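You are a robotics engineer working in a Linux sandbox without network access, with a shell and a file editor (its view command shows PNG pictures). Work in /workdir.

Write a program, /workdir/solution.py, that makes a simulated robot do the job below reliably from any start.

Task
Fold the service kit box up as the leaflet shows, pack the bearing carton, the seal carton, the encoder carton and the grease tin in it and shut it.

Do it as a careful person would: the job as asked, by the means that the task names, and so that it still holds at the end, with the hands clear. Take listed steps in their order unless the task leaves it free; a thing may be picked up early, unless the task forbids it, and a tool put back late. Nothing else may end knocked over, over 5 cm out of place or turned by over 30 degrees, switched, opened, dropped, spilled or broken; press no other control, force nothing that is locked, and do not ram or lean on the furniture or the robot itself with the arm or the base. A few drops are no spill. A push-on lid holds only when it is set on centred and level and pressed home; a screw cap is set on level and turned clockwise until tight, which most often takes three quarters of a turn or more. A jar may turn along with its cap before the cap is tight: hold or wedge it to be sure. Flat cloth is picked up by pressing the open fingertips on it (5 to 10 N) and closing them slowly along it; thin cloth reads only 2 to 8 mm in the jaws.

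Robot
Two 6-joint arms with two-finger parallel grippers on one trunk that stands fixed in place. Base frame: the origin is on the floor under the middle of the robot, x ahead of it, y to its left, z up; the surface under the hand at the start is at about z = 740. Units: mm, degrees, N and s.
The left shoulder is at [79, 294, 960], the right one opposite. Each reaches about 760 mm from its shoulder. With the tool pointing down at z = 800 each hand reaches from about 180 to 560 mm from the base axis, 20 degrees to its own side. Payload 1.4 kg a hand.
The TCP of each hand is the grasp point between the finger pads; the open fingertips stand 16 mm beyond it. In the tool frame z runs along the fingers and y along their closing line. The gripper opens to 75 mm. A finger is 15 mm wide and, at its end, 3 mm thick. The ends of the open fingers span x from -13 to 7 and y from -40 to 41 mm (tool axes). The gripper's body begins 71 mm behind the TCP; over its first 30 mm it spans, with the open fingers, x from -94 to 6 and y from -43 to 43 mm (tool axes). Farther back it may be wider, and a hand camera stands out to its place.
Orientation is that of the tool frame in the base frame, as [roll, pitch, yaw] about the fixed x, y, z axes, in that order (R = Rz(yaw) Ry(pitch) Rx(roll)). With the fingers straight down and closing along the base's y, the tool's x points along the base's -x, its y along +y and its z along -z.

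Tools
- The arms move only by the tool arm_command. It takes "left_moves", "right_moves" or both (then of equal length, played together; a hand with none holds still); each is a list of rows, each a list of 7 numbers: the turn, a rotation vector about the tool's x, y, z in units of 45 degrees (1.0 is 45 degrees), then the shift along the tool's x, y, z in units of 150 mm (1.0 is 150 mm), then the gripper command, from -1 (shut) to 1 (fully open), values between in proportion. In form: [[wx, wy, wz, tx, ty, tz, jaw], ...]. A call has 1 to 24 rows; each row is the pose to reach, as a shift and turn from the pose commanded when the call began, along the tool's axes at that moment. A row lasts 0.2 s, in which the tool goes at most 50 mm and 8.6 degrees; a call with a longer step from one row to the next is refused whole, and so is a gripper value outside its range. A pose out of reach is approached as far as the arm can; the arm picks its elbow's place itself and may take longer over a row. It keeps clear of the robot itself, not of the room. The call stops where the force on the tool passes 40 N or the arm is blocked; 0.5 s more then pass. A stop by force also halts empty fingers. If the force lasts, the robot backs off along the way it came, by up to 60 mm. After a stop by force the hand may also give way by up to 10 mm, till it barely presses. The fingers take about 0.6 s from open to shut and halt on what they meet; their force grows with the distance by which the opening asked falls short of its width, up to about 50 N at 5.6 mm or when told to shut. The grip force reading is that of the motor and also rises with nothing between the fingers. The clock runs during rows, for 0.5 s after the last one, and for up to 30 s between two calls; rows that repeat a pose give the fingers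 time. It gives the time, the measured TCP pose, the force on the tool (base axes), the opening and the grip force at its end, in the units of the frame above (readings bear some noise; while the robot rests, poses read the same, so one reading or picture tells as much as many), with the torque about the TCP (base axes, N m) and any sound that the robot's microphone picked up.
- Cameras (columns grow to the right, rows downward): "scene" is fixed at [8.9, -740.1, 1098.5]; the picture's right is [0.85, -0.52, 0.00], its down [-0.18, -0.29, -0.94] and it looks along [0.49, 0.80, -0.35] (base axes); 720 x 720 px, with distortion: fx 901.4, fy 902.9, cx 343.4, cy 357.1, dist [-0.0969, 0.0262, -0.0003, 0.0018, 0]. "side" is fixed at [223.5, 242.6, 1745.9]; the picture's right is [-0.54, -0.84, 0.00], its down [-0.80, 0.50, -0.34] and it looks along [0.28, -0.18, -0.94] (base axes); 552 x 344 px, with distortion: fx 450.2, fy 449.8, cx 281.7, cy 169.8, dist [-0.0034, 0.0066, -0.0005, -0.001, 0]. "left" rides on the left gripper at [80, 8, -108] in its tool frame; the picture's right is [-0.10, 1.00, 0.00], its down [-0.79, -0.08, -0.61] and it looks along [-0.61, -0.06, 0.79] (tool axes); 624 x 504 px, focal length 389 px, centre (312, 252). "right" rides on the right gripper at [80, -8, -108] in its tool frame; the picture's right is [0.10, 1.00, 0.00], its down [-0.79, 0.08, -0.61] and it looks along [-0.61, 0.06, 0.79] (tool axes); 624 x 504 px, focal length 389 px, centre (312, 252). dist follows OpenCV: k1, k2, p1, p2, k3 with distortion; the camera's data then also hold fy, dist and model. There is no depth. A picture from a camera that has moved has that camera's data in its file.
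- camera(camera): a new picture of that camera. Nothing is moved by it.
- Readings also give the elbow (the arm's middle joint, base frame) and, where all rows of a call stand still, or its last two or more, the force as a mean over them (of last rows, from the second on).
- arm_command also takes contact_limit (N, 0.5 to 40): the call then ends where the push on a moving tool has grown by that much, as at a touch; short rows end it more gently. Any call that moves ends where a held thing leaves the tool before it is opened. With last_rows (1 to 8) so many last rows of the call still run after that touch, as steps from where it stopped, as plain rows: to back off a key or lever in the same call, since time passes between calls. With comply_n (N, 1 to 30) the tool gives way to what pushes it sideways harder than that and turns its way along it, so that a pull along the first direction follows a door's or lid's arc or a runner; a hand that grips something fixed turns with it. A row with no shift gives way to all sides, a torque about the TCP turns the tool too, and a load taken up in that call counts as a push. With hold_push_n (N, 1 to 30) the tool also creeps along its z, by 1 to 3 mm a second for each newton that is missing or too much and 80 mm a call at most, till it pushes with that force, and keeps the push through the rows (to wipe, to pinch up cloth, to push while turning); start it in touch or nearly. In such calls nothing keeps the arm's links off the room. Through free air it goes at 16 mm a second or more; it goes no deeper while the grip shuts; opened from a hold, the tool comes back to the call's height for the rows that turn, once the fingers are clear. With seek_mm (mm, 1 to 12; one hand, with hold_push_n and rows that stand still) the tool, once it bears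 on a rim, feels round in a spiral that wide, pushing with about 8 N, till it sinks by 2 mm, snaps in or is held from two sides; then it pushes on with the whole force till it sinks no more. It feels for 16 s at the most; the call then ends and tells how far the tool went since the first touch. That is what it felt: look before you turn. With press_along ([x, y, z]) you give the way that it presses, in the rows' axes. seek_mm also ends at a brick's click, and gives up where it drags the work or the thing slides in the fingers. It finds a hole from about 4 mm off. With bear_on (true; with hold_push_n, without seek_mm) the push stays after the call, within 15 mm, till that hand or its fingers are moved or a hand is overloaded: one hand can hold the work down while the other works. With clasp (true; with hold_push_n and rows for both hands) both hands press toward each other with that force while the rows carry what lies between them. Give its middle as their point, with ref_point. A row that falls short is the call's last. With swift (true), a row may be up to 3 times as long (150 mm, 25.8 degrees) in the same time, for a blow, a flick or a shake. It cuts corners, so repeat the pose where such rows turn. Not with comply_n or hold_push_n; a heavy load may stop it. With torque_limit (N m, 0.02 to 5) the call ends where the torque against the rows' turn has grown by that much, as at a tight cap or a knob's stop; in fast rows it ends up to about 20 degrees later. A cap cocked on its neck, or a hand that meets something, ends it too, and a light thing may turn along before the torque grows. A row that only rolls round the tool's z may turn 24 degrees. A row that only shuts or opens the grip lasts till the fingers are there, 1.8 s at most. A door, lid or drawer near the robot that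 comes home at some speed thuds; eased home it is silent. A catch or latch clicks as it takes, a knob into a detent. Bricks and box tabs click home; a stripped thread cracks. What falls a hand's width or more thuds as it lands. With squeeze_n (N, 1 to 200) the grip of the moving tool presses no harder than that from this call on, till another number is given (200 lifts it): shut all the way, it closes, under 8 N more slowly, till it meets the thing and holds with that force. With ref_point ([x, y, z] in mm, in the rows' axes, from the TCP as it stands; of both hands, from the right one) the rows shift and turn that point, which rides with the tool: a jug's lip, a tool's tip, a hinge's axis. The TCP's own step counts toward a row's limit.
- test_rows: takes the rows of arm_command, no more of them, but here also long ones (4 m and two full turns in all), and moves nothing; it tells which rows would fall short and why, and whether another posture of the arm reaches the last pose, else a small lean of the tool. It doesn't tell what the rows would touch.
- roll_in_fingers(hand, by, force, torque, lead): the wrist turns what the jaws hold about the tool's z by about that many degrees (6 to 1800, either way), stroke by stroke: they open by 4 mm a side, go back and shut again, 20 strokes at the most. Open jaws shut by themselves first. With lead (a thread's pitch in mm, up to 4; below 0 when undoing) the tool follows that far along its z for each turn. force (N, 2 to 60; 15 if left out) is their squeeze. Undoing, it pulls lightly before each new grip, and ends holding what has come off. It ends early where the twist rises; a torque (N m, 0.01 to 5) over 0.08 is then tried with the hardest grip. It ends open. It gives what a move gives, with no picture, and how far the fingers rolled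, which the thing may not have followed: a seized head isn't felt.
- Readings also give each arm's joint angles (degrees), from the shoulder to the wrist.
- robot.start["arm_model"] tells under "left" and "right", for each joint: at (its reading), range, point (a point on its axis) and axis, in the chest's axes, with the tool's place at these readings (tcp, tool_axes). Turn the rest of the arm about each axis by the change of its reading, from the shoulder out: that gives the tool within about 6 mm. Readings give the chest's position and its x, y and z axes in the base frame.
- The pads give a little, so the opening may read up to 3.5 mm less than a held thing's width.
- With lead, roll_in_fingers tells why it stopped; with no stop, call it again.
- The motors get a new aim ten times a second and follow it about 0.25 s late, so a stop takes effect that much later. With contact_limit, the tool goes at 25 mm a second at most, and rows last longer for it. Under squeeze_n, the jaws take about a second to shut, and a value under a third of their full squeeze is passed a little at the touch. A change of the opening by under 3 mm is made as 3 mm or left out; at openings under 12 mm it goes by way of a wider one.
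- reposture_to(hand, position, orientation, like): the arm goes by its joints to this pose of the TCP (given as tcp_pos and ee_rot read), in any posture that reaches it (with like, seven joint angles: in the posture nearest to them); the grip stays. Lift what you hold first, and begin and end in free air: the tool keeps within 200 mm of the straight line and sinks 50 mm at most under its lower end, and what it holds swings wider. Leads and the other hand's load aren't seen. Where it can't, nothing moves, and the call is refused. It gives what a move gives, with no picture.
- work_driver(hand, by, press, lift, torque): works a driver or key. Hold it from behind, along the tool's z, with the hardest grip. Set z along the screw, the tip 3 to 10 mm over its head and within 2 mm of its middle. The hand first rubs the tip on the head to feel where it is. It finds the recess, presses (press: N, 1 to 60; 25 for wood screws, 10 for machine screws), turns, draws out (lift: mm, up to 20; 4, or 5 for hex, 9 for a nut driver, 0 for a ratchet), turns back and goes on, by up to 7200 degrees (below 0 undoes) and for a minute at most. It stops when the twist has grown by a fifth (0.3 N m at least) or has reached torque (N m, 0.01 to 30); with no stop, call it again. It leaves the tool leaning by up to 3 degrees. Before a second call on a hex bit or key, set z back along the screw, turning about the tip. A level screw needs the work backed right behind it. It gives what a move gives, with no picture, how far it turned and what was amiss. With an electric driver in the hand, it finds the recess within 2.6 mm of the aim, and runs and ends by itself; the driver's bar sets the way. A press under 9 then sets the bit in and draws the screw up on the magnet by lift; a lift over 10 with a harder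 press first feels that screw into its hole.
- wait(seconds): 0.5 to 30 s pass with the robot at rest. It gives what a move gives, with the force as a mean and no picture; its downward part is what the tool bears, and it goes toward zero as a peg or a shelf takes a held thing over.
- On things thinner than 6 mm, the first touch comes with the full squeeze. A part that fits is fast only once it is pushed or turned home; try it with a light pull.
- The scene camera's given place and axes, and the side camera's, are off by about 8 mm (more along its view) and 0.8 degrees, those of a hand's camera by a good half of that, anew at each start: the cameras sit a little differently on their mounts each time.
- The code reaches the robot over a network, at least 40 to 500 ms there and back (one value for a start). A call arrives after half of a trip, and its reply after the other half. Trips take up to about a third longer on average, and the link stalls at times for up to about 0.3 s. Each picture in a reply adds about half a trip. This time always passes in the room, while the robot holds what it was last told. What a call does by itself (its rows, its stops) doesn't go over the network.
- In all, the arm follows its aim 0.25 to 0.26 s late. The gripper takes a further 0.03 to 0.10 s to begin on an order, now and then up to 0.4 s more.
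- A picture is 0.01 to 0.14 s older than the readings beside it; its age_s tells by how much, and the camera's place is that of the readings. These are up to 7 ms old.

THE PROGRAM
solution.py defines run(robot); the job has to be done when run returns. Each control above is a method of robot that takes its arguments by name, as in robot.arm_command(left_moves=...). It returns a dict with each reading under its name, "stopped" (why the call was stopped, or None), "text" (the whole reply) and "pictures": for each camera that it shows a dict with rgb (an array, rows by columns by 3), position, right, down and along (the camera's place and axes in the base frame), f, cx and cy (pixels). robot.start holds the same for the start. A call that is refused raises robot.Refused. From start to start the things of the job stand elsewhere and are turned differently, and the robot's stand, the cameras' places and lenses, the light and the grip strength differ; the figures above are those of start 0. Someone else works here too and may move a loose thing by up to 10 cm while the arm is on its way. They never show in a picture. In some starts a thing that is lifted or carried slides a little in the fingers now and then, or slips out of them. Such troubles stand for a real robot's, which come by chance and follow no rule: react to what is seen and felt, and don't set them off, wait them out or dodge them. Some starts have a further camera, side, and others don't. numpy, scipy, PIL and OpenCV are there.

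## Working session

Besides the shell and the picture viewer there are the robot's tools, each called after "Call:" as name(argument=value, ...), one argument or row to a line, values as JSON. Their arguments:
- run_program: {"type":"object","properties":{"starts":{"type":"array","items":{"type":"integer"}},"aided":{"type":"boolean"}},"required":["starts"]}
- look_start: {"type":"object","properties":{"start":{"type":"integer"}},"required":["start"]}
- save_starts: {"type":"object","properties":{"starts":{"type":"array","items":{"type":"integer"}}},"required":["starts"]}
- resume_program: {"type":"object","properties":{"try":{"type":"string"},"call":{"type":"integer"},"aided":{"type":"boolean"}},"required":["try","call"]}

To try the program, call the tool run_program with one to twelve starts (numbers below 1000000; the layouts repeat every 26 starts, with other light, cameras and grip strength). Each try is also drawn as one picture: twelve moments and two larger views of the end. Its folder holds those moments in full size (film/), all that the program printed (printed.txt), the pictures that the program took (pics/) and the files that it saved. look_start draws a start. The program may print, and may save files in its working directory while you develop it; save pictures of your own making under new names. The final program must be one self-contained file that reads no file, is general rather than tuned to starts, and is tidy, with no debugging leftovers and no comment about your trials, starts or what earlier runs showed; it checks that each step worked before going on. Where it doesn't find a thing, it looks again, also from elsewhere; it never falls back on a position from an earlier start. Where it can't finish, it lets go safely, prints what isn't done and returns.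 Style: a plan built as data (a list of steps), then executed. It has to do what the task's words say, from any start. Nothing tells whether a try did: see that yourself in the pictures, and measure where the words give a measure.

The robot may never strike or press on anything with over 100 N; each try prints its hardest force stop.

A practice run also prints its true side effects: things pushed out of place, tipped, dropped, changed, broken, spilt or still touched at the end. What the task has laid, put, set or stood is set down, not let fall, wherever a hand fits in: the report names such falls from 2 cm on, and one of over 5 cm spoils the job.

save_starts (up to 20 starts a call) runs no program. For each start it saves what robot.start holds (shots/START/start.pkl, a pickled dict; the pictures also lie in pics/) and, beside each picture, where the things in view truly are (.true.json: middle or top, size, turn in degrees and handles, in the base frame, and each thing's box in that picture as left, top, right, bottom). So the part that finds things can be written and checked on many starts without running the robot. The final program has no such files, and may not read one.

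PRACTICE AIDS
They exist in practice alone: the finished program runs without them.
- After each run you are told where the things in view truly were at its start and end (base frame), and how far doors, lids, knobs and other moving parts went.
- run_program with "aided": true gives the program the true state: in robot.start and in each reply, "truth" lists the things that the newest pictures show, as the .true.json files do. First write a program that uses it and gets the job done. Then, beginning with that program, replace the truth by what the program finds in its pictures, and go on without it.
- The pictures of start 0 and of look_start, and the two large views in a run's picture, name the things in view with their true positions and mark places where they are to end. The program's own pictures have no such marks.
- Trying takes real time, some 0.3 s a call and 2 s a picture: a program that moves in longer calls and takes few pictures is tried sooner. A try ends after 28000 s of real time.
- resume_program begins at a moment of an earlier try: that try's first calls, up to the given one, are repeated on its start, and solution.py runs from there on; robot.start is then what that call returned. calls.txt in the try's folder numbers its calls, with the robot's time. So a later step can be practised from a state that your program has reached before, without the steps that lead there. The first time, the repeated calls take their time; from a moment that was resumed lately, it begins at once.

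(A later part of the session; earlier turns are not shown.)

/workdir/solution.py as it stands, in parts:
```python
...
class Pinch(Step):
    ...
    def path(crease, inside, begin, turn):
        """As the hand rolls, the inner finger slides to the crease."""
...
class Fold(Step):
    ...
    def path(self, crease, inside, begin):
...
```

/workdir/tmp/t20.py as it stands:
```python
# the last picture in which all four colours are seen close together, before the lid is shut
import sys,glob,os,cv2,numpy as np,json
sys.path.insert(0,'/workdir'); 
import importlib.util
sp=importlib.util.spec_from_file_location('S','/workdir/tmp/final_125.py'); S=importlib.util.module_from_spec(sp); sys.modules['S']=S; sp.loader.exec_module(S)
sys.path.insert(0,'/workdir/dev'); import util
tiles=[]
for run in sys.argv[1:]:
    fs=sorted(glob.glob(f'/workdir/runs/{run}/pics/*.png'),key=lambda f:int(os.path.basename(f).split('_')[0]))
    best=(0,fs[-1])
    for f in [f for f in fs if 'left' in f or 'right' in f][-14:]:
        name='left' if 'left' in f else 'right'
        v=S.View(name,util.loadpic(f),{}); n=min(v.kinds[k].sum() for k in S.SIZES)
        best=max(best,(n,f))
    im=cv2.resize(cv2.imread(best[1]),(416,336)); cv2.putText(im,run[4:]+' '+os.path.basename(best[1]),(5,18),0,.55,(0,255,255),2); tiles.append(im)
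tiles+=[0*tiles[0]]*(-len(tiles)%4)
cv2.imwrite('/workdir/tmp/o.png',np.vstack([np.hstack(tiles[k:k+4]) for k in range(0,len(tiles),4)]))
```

Call:
run_program(
  starts=[152,130,134,137],
)

```text
start 152: the program ran to its end; ended at 1925 s after 933 calls; force stops 0; side effects: none; picture: runs/129_start152/film.png
truly, at the start (base frame, mm): service kit box middle [358.0, -40.0, 741.0], turned 14.0 degrees; bearing carton middle [476.0, -356.0, 748.0], turned -117.0 degrees; service kit box inside top [358.0, -38.0, 743.0], turned 14.0 degrees; seal carton middle [366.0, -389.0, 748.0], turned -89.0 degrees; encoder carton middle [249.0, 346.0, 749.0], turned 137.0 degrees; grease tin middle [395.0, 337.0, 749.0], turned 50.0 degrees; service kit box back wall middle [333.0, 65.0, 741.0], turned to -0.0 degrees (shut 90.0, open 0.0); service kit box left back ear middle [218.0, 37.0, 741.0], turned to 0.0 degrees (shut 90.0, open 0.0); service kit box left lid wing middle [204.0, 144.0, 741.0], turned to 0.0 degrees (shut 90.0, open 0.0); service kit box lid middle [309.0, 166.0, 741.0], turned to 0.0 degrees (shut 90.0, open 0.0); service kit box left front ear middle [269.0, -172.0, 741.0], turned to -0.0 degrees (shut 90.0, open 0.0); service kit box left side middle [243.0, -67.0, 741.0], turned to 0.0 degrees (shut 90.0, open 0.0); service kit box front wall middle [383.0, -145.0, 741.0], turned to -0.0 degrees (shut 90.0, open 0.0); service kit box wall top middle [390.0, -174.0, 741.0], turned to -0.0 degrees (shut 90.0, open 0.0); service kit box right back ear middle [448.0, 92.0, 741.0], turned to 0.0 degrees (shut 90.0, open 0.0); service kit box lid flap middle [286.0, 261.0, 741.0], turned to 0.0 degrees (shut 90.0, open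 0.0)
truly, at the end (base frame, mm): service kit box middle [400.0, -83.0, 741.0], turned 0.0 degrees; bearing carton middle [355.0, -119.0, 751.0], turned 1.0 degrees; service kit box inside top [400.0, -82.0, 743.0], turned 0.0 degrees; encoder carton middle [358.0, -51.0, 752.0], turned 97.0 degrees; grease tin middle [440.0, -49.0, 752.0], turned -98.0 degrees; service kit box wall top middle [400.0, -162.0, 795.0], turned to 77.5 degrees (shut 90.0, open 0.0); service kit box front wall middle [400.0, -165.0, 768.0], turned to 89.6 degrees (shut 90.0, open 0.0); service kit box inner wall middle [400.0, -158.0, 770.0], turned to 101.5 degrees (shut 90.0, open 0.0); service kit box lid flap middle [400.0, -154.0, 766.0], turned to 85.1 degrees (shut 90.0, open 0.0); service kit box lid middle [399.0, -76.0, 791.0], turned to 94.7 degrees (shut 90.0, open 0.0); service kit box left side middle [308.0, -84.0, 768.0], turned to 89.7 degrees (shut 90.0, open 0.0); service kit box left lid wing middle [312.0, -80.0, 771.0], turned to 88.2 degrees (shut 90.0, open 0.0); service kit box right lid wing middle [485.0, -78.0, 771.0], turned to 94.0 degrees (shut 90.0, open 0.0); service kit box right side middle [491.0, -83.0, 768.0], turned to 89.7 degrees (shut 90.0, open 0.0); service kit box left back ear middle [337.0, -6.0, 768.0], turned to 89.8 degrees (shut 90.0, open 0.0); service kit box back wall middle [399.0, -1.0, 768.0], turned to 87.8 degrees (shut 90.0, open 0.0)
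truly, parts that move: service kit box back wall turns from 90 (shut) to 0 (open) degrees: -0 at the start, -2.3 to 90.5 on the way, 87.8 at the end; service kit box left back ear turns from 90 (shut) to 0 (open) degrees: 0 at the start, -47.3 to 155.6 on the way, 89.8 at the end; service kit box left lid wing turns from 90 (shut) to 0 (open) degrees: 0 at the start, 0 to 155.5 on the way, 88.2 at the end; service kit box lid turns from 90 (shut) to 0 (open) degrees: 0 at the start, -0.9 to 94.7 on the way, 94.7 at the end; service kit box left front ear turns from 90 (shut) to 0 (open) degrees: -0 at the start, -53 to 156.2 on the way, 89.6 at the end; service kit box left side turns from 90 (shut) to 0 (open) degrees: 0 at the start, 0 to 153.4 on the way, 89.7 at the end; service kit box front wall turns from 90 (shut) to 0 (open) degrees: -0 at the start, -0.2 to 91.3 on the way, 89.6 at the end; service kit box wall top turns from 90 (shut) to 0 (open) degrees: -0 at the start, -1.5 to 82.5 on the way, 77.5 at the end
The box is folded, packed and shut.

start 130: the program ran to its end; ended at 2358 s after 1264 calls; force stops 0; side effects: none; picture: runs/129_start130/film.png
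truly, at the start (base frame, mm): service kit box middle [486.0, -14.0, 741.0], turned -12.0 degrees; bearing carton middle [465.0, -266.0, 748.0], turned -118.0 degrees; service kit box inside top [486.0, -12.0, 743.0], turned -12.0 degrees; seal carton middle [378.0, -371.0, 748.0], turned 101.0 degrees; encoder carton middle [453.0, 384.0, 749.0], turned -117.0 degrees; grease tin middle [716.0, 294.0, 749.0], turned -147.0 degrees; service kit box left back ear middle [393.0, 116.0, 741.0], turned to 0.0 degrees (shut 90.0, open 0.0); service kit box left lid wing middle [427.0, 219.0, 741.0], turned to 0.0 degrees (shut 90.0, open 0.0); service kit box left front ear middle [347.0, -94.0, 741.0], turned to -0.0 degrees (shut 90.0, open 0.0); service kit box left side middle [370.0, 11.0, 741.0], turned to 0.0 degrees (shut 90.0, open 0.0); service kit box back wall middle [509.0, 92.0, 741.0], turned to -0.0 degrees (shut 90.0, open 0.0); service kit box lid middle [531.0, 193.0, 741.0], turned to 0.0 degrees (shut 90.0, open 0.0); service kit box wall top middle [456.0, -149.0, 741.0], turned to -0.0 degrees (shut 90.0, open 0.0); service kit box inner wall middle [450.0, -178.0, 741.0], turned to -0.0 degrees (shut 90.0, open 0.0); service kit box front wall middle [463.0, -120.0, 741.0], turned to -0.0 degrees (shut 90.0, open 0.0); service kit box lid flap middle [552.0, 289.0, 741.0], turned to 0.0 degrees (shut 90.0, open 0.0)
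truly, at the end (base frame, mm): service kit box middle [392.0, -32.0, 741.0], turned 0.0 degrees; bearing carton middle [349.0, -61.0, 751.0], turned 0.0 degrees; service kit box inside top [392.0, -30.0, 743.0], turned 0.0 degrees; seal carton middle [429.0, -63.0, 751.0], turned -90.0 degrees; encoder carton middle [350.0, 4.0, 752.0], turned 91.0 degrees; grease tin middle [431.0, 6.0, 752.0], turned 124.0 degrees; service kit box wall top middle [393.0, -110.0, 795.0], turned to 79.8 degrees (shut 90.0, open 0.0); service kit box front wall middle [393.0, -114.0, 768.0], turned to 89.6 degrees (shut 90.0, open 0.0); service kit box inner wall middle [393.0, -107.0, 770.0], turned to 99.3 degrees (shut 90.0, open 0.0); service kit box lid flap middle [393.0, -102.0, 767.0], turned to 85.4 degrees (shut 90.0, open 0.0); service kit box left back ear middle [329.0, 46.0, 768.0], turned to 89.6 degrees (shut 90.0, open 0.0); service kit box back wall middle [391.0, 51.0, 768.0], turned to 87.8 degrees (shut 90.0, open 0.0); service kit box lid middle [392.0, -25.0, 792.0], turned to 94.4 degrees (shut 90.0, open 0.0); service kit box left side middle [300.0, -33.0, 768.0], turned to 89.6 degrees (shut 90.0, open 0.0); service kit box left lid wing middle [307.0, -28.0, 771.0], turned to 96.2 degrees (shut 90.0, open 0.0); service kit box right back ear middle [454.0, 47.0, 768.0], turned to 89.6 degrees (shut 90.0, open 0.0)
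truly, parts that move: service kit box left back ear turns from 90 (shut) to 0 (open) degrees: 0 at the start, -33.8 to 156.2 on the way, 89.6 at the end; service kit box left lid wing turns from 90 (shut) to 0 (open) degrees: 0 at the start, 0 to 170.8 on the way, 96.2 at the end; service kit box left front ear turns from 90 (shut) to 0 (open) degrees: -0 at the start, -33.9 to 156.5 on the way, 89.6 at the end; service kit box left side turns from 90 (shut) to 0 (open) degrees: 0 at the start, 0 to 148.7 on the way, 89.6 at the end; service kit box back wall turns from 90 (shut) to 0 (open) degrees: -0 at the start, -2.2 to 90.5 on the way, 87.8 at the end; service kit box lid turns from 90 (shut) to 0 (open) degrees: 0 at the start, -0.7 to 94.4 on the way, 94.4 at the end; service kit box wall top turns from 90 (shut) to 0 (open) degrees: -0 at the start, -0.3 to 84.9 on the way, 79.8 at the end; service kit box inner wall turns from 90 (shut) to 0 (open) degrees: -0 at the start, -0.2 to 123.7 on the way, 99.3 at the end
peel back: the back ear+ stands in its way
pack grease tin: it is out of reach
The box is folded, packed and shut.

start 134: the program ran to its end; ended at 1599 s after 950 calls; force stops 0; side effects: none; picture: runs/129_start134/film.png
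truly, at the start (base frame, mm): service kit box middle [397.0, 138.0, 741.0], turned 179.0 degrees; bearing carton middle [406.0, -265.0, 748.0], turned -160.0 degrees; service kit box inside top [397.0, 136.0, 743.0], turned 179.0 degrees; seal carton middle [612.0, -259.0, 748.0], turned -100.0 degrees; encoder carton middle [432.0, 418.0, 749.0], turned 36.0 degrees; grease tin middle [567.0, 480.0, 749.0], turned -174.0 degrees; service kit box right lid wing middle [284.0, -74.0, 741.0], turned to 0.0 degrees (shut 90.0, open 0.0); service kit box right back ear middle [276.0, 34.0, 741.0], turned to 0.0 degrees (shut 90.0, open 0.0); service kit box right front ear middle [282.0, 249.0, 741.0], turned to -0.0 degrees (shut 90.0, open 0.0); service kit box front wall middle [400.0, 246.0, 741.0], turned to -0.0 degrees (shut 90.0, open 0.0); service kit box lid middle [392.0, -73.0, 741.0], turned to 0.0 degrees (shut 90.0, open 0.0); service kit box wall top middle [400.0, 276.0, 741.0], turned to -0.0 degrees (shut 90.0, open 0.0); service kit box right side middle [279.0, 141.0, 741.0], turned to 0.0 degrees (shut 90.0, open 0.0); service kit box inner wall middle [401.0, 306.0, 741.0], turned to -0.0 degrees (shut 90.0, open 0.0); service kit box back wall middle [394.0, 30.0, 741.0], turned to -0.0 degrees (shut 90.0, open 0.0); service kit box lid flap middle [389.0, -172.0, 741.0], turned to 0.0 degrees (shut 90.0, open 0.0)
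truly, at the end (base frame, mm): service kit box middle [460.0, -1.0, 741.0], turned 163.0 degrees; bearing carton middle [505.0, 17.0, 751.0], turned -15.0 degrees; service kit box inside top [459.0, -2.0, 743.0], turned 163.0 degrees; seal carton middle [427.0, 35.0, 751.0], turned -102.0 degrees; encoder carton middle [487.0, -43.0, 752.0], turned -18.0 degrees; grease tin middle [406.0, -19.0, 752.0], turned 64.0 degrees; service kit box back wall middle [436.0, -80.0, 768.0], turned to 87.8 degrees (shut 90.0, open 0.0); service kit box wall top middle [483.0, 74.0, 795.0], turned to 80.5 degrees (shut 90.0, open 0.0); service kit box right back ear middle [377.0, -57.0, 768.0], turned to 89.9 degrees (shut 90.0, open 0.0); service kit box left back ear middle [496.0, -94.0, 768.0], turned to 89.6 degrees (shut 90.0, open 0.0); service kit box front wall middle [484.0, 78.0, 768.0], turned to 89.5 degrees (shut 90.0, open 0.0); service kit box inner wall middle [482.0, 71.0, 770.0], turned to 98.6 degrees (shut 90.0, open 0.0); service kit box lid flap middle [480.0, 66.0, 766.0], turned to 85.1 degrees (shut 90.0, open 0.0); service kit box right side middle [372.0, 26.0, 768.0], turned to 89.7 degrees (shut 90.0, open 0.0); service kit box right lid wing middle [376.0, 20.0, 771.0], turned to 91.3 degrees (shut 90.0, open 0.0); service kit box lid middle [458.0, -7.0, 791.0], turned to 94.7 degrees (shut 90.0, open 0.0)
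truly, parts that move: service kit box right lid wing turns from 90 (shut) to 0 (open) degrees: 0 at the start, 0 to 167.6 on the way, 91.3 at the end; service kit box right back ear turns from 90 (shut) to 0 (open) degrees: 0 at the start, -26.5 to 155.6 on the way, 89.9 at the end; service kit box right front ear turns from 90 (shut) to 0 (open) degrees: -0 at the start, -26.6 to 156.2 on the way, 89.6 at the end; service kit box front wall turns from 90 (shut) to 0 (open) degrees: -0 at the start, -0.4 to 90.6 on the way, 89.5 at the end; service kit box lid turns from 90 (shut) to 0 (open) degrees: 0 at the start, -0.9 to 94.7 on the way, 94.7 at the end; service kit box wall top turns from 90 (shut) to 0 (open) degrees: -0 at the start, -1.3 to 86.6 on the way, 80.5 at the end; service kit box right side turns from 90 (shut) to 0 (open) degrees: 0 at the start, 0 to 146.3 on the way, 89.7 at the end; service kit box inner wall turns from 90 (shut) to 0 (open) degrees: -0 at the start, -0.6 to 124 on the way, 98.6 at the end
The box is folded, packed and shut.

start 137: the program ran to its end; ended at 1845 s after 963 calls; force stops 0; side effects: none; picture: runs/129_start137/film.png
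truly, at the start (base frame, mm): service kit box middle [390.0, -52.0, 741.0], turned 167.0 degrees; bearing carton middle [421.0, -436.0, 748.0], turned 13.0 degrees; service kit box inside top [390.0, -53.0, 743.0], turned 167.0 degrees; seal carton middle [554.0, -277.0, 748.0], turned -106.0 degrees; encoder carton middle [367.0, 255.0, 749.0], turned 65.0 degrees; grease tin middle [455.0, 322.0, 749.0], turned -138.0 degrees; service kit box right front ear middle [299.0, 80.0, 741.0], turned to -0.0 degrees (shut 90.0, open 0.0); service kit box wall top middle [421.0, 83.0, 741.0], turned to -0.0 degrees (shut 90.0, open 0.0); service kit box front wall middle [415.0, 54.0, 741.0], turned to -0.0 degrees (shut 90.0, open 0.0); service kit box inner wall middle [428.0, 112.0, 741.0], turned to -0.0 degrees (shut 90.0, open 0.0); service kit box right side middle [275.0, -25.0, 741.0], turned to -0.0 degrees (shut 90.0, open 0.0); service kit box lid flap middle [321.0, -353.0, 741.0], turned to 0.0 degrees (shut 90.0, open 0.0); service kit box left front ear middle [529.0, 27.0, 741.0], turned to -0.0 degrees (shut 90.0, open 0.0); service kit box right back ear middle [251.0, -130.0, 741.0], turned to 0.0 degrees (shut 90.0, open 0.0); service kit box left side middle [505.0, -78.0, 741.0], turned to -0.0 degrees (shut 90.0, open 0.0); service kit box back wall middle [366.0, -157.0, 741.0], turned to -0.0 degrees (shut 90.0, open 0.0)
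truly, at the end (base frame, mm): service kit box middle [486.0, 0.0, 741.0], turned 164.0 degrees; seal carton middle [455.0, 38.0, 751.0], turned -26.0 degrees; encoder carton middle [514.0, -43.0, 752.0], turned -16.0 degrees; grease tin middle [432.0, -23.0, 752.0], turned 117.0 degrees; service kit box right back ear middle [404.0, -58.0, 768.0], turned to 89.8 degrees (shut 90.0, open 0.0); service kit box back wall middle [463.0, -79.0, 768.0], turned to 87.8 degrees (shut 90.0, open 0.0); service kit box wall top middle [507.0, 76.0, 795.0], turned to 81.8 degrees (shut 90.0, open 0.0); service kit box left back ear middle [524.0, -92.0, 768.0], turned to 89.7 degrees (shut 90.0, open 0.0); service kit box front wall middle [508.0, 79.0, 768.0], turned to 89.5 degrees (shut 90.0, open 0.0); service kit box inner wall middle [506.0, 72.0, 769.0], turned to 97.4 degrees (shut 90.0, open 0.0); service kit box right side middle [398.0, 26.0, 768.0], turned to 89.7 degrees (shut 90.0, open 0.0); service kit box lid flap middle [505.0, 68.0, 766.0], turned to 85.3 degrees (shut 90.0, open 0.0); service kit box right lid wing middle [402.0, 20.0, 771.0], turned to 93.5 degrees (shut 90.0, open 0.0); service kit box lid middle [484.0, -6.0, 791.0], turned to 94.5 degrees (shut 90.0, open 0.0); service kit box left lid wing middle [566.0, -28.0, 771.0], turned to 94.5 degrees (shut 90.0, open 0.0); service kit box left side middle [574.0, -25.0, 768.0], turned to 89.7 degrees (shut 90.0, open 0.0)
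truly, parts that move: service kit box right front ear turns from 90 (shut) to 0 (open) degrees: -0 at the start, -19.3 to 156.5 on the way, 89.6 at the end; service kit box wall top turns from 90 (shut) to 0 (open) degrees: -0 at the start, -1.1 to 86.2 on the way, 81.8 at the end; service kit box front wall turns from 90 (shut) to 0 (open) degrees: -0 at the start, -0.2 to 90.6 on the way, 89.5 at the end; service kit box inner wall turns from 90 (shut) to 0 (open) degrees: -0 at the start, -0.7 to 123.8 on the way, 97.4 at the end; service kit box right side turns from 90 (shut) to 0 (open) degrees: -0 at the start, -0 to 145.8 on the way, 89.7 at the end; service kit box lid flap turns from 90 (shut) to 0 (open) degrees: 0 at the start, 0 to 129 on the way, 85.3 at the end; service kit box left front ear turns from 90 (shut) to 0 (open) degrees: -0 at the start, -17.1 to 156.1 on the way, 89.6 at the end; service kit box right back ear turns from 90 (shut) to 0 (open) degrees: 0 at the start, -19.5 to 155.9 on the way, 89.8 at the end
pinch side-: it is out of reach
pinch side+: it is out of reach
The box is folded, packed and shut.
```

```bash
cd /workdir; python3 tmp/t20.py 129_start152 129_start130 129_start134 129_start137; python3 - <<'EOF'
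import glob,os,cv2,numpy as np
top=cv2.imread('tmp/o.png'); t=[]
for r in ('152','130','134','137'):
    f=sorted(glob.glob(f'runs/129_start{r}/pics/*_scene.png'),key=lambda f:int(os.path.basename(f).split('_')[0]))[-1]
    t.append(cv2.resize(cv2.imread(f)[180:560,150:620],(416,336)))
cv2.imwrite('tmp/o.png',np.vstack([top,np.hstack(t)]))
EOF
cmp solution.py tmp/final_129.py && cmp solution.py runs/129_start152/solution.py && echo same; grep -nE "open\(|pickle|truth|spy|\.note\(|\.ck\(|imwrite" solution.py; grep -n "print(" solution.py
```

```text
same
2673:            print(f"{todo[0]}: {trouble}")
2687:    print("Not done: " + ", ".join(map(str, left)) if left else "The box is folded, packed and shut.")
```

View /workdir/tmp/o.png

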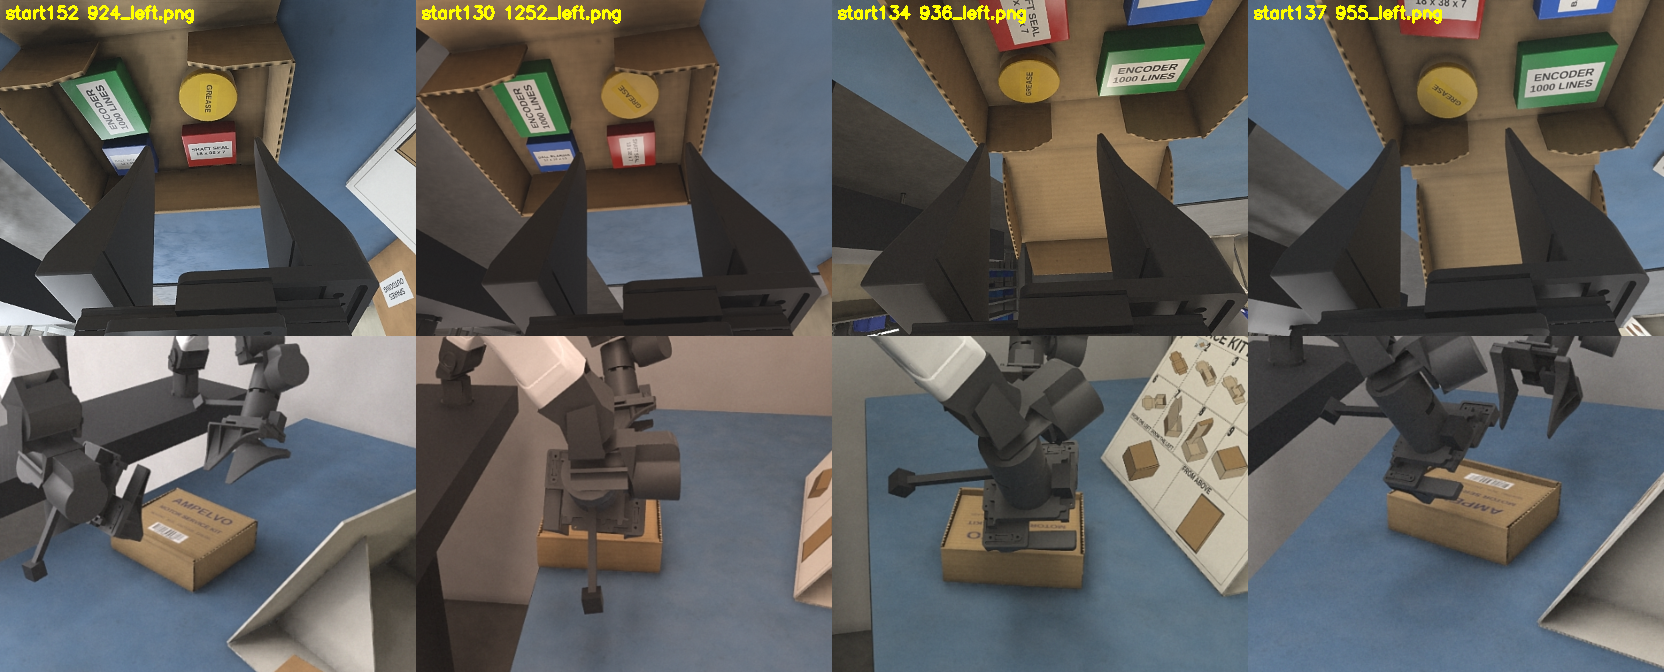

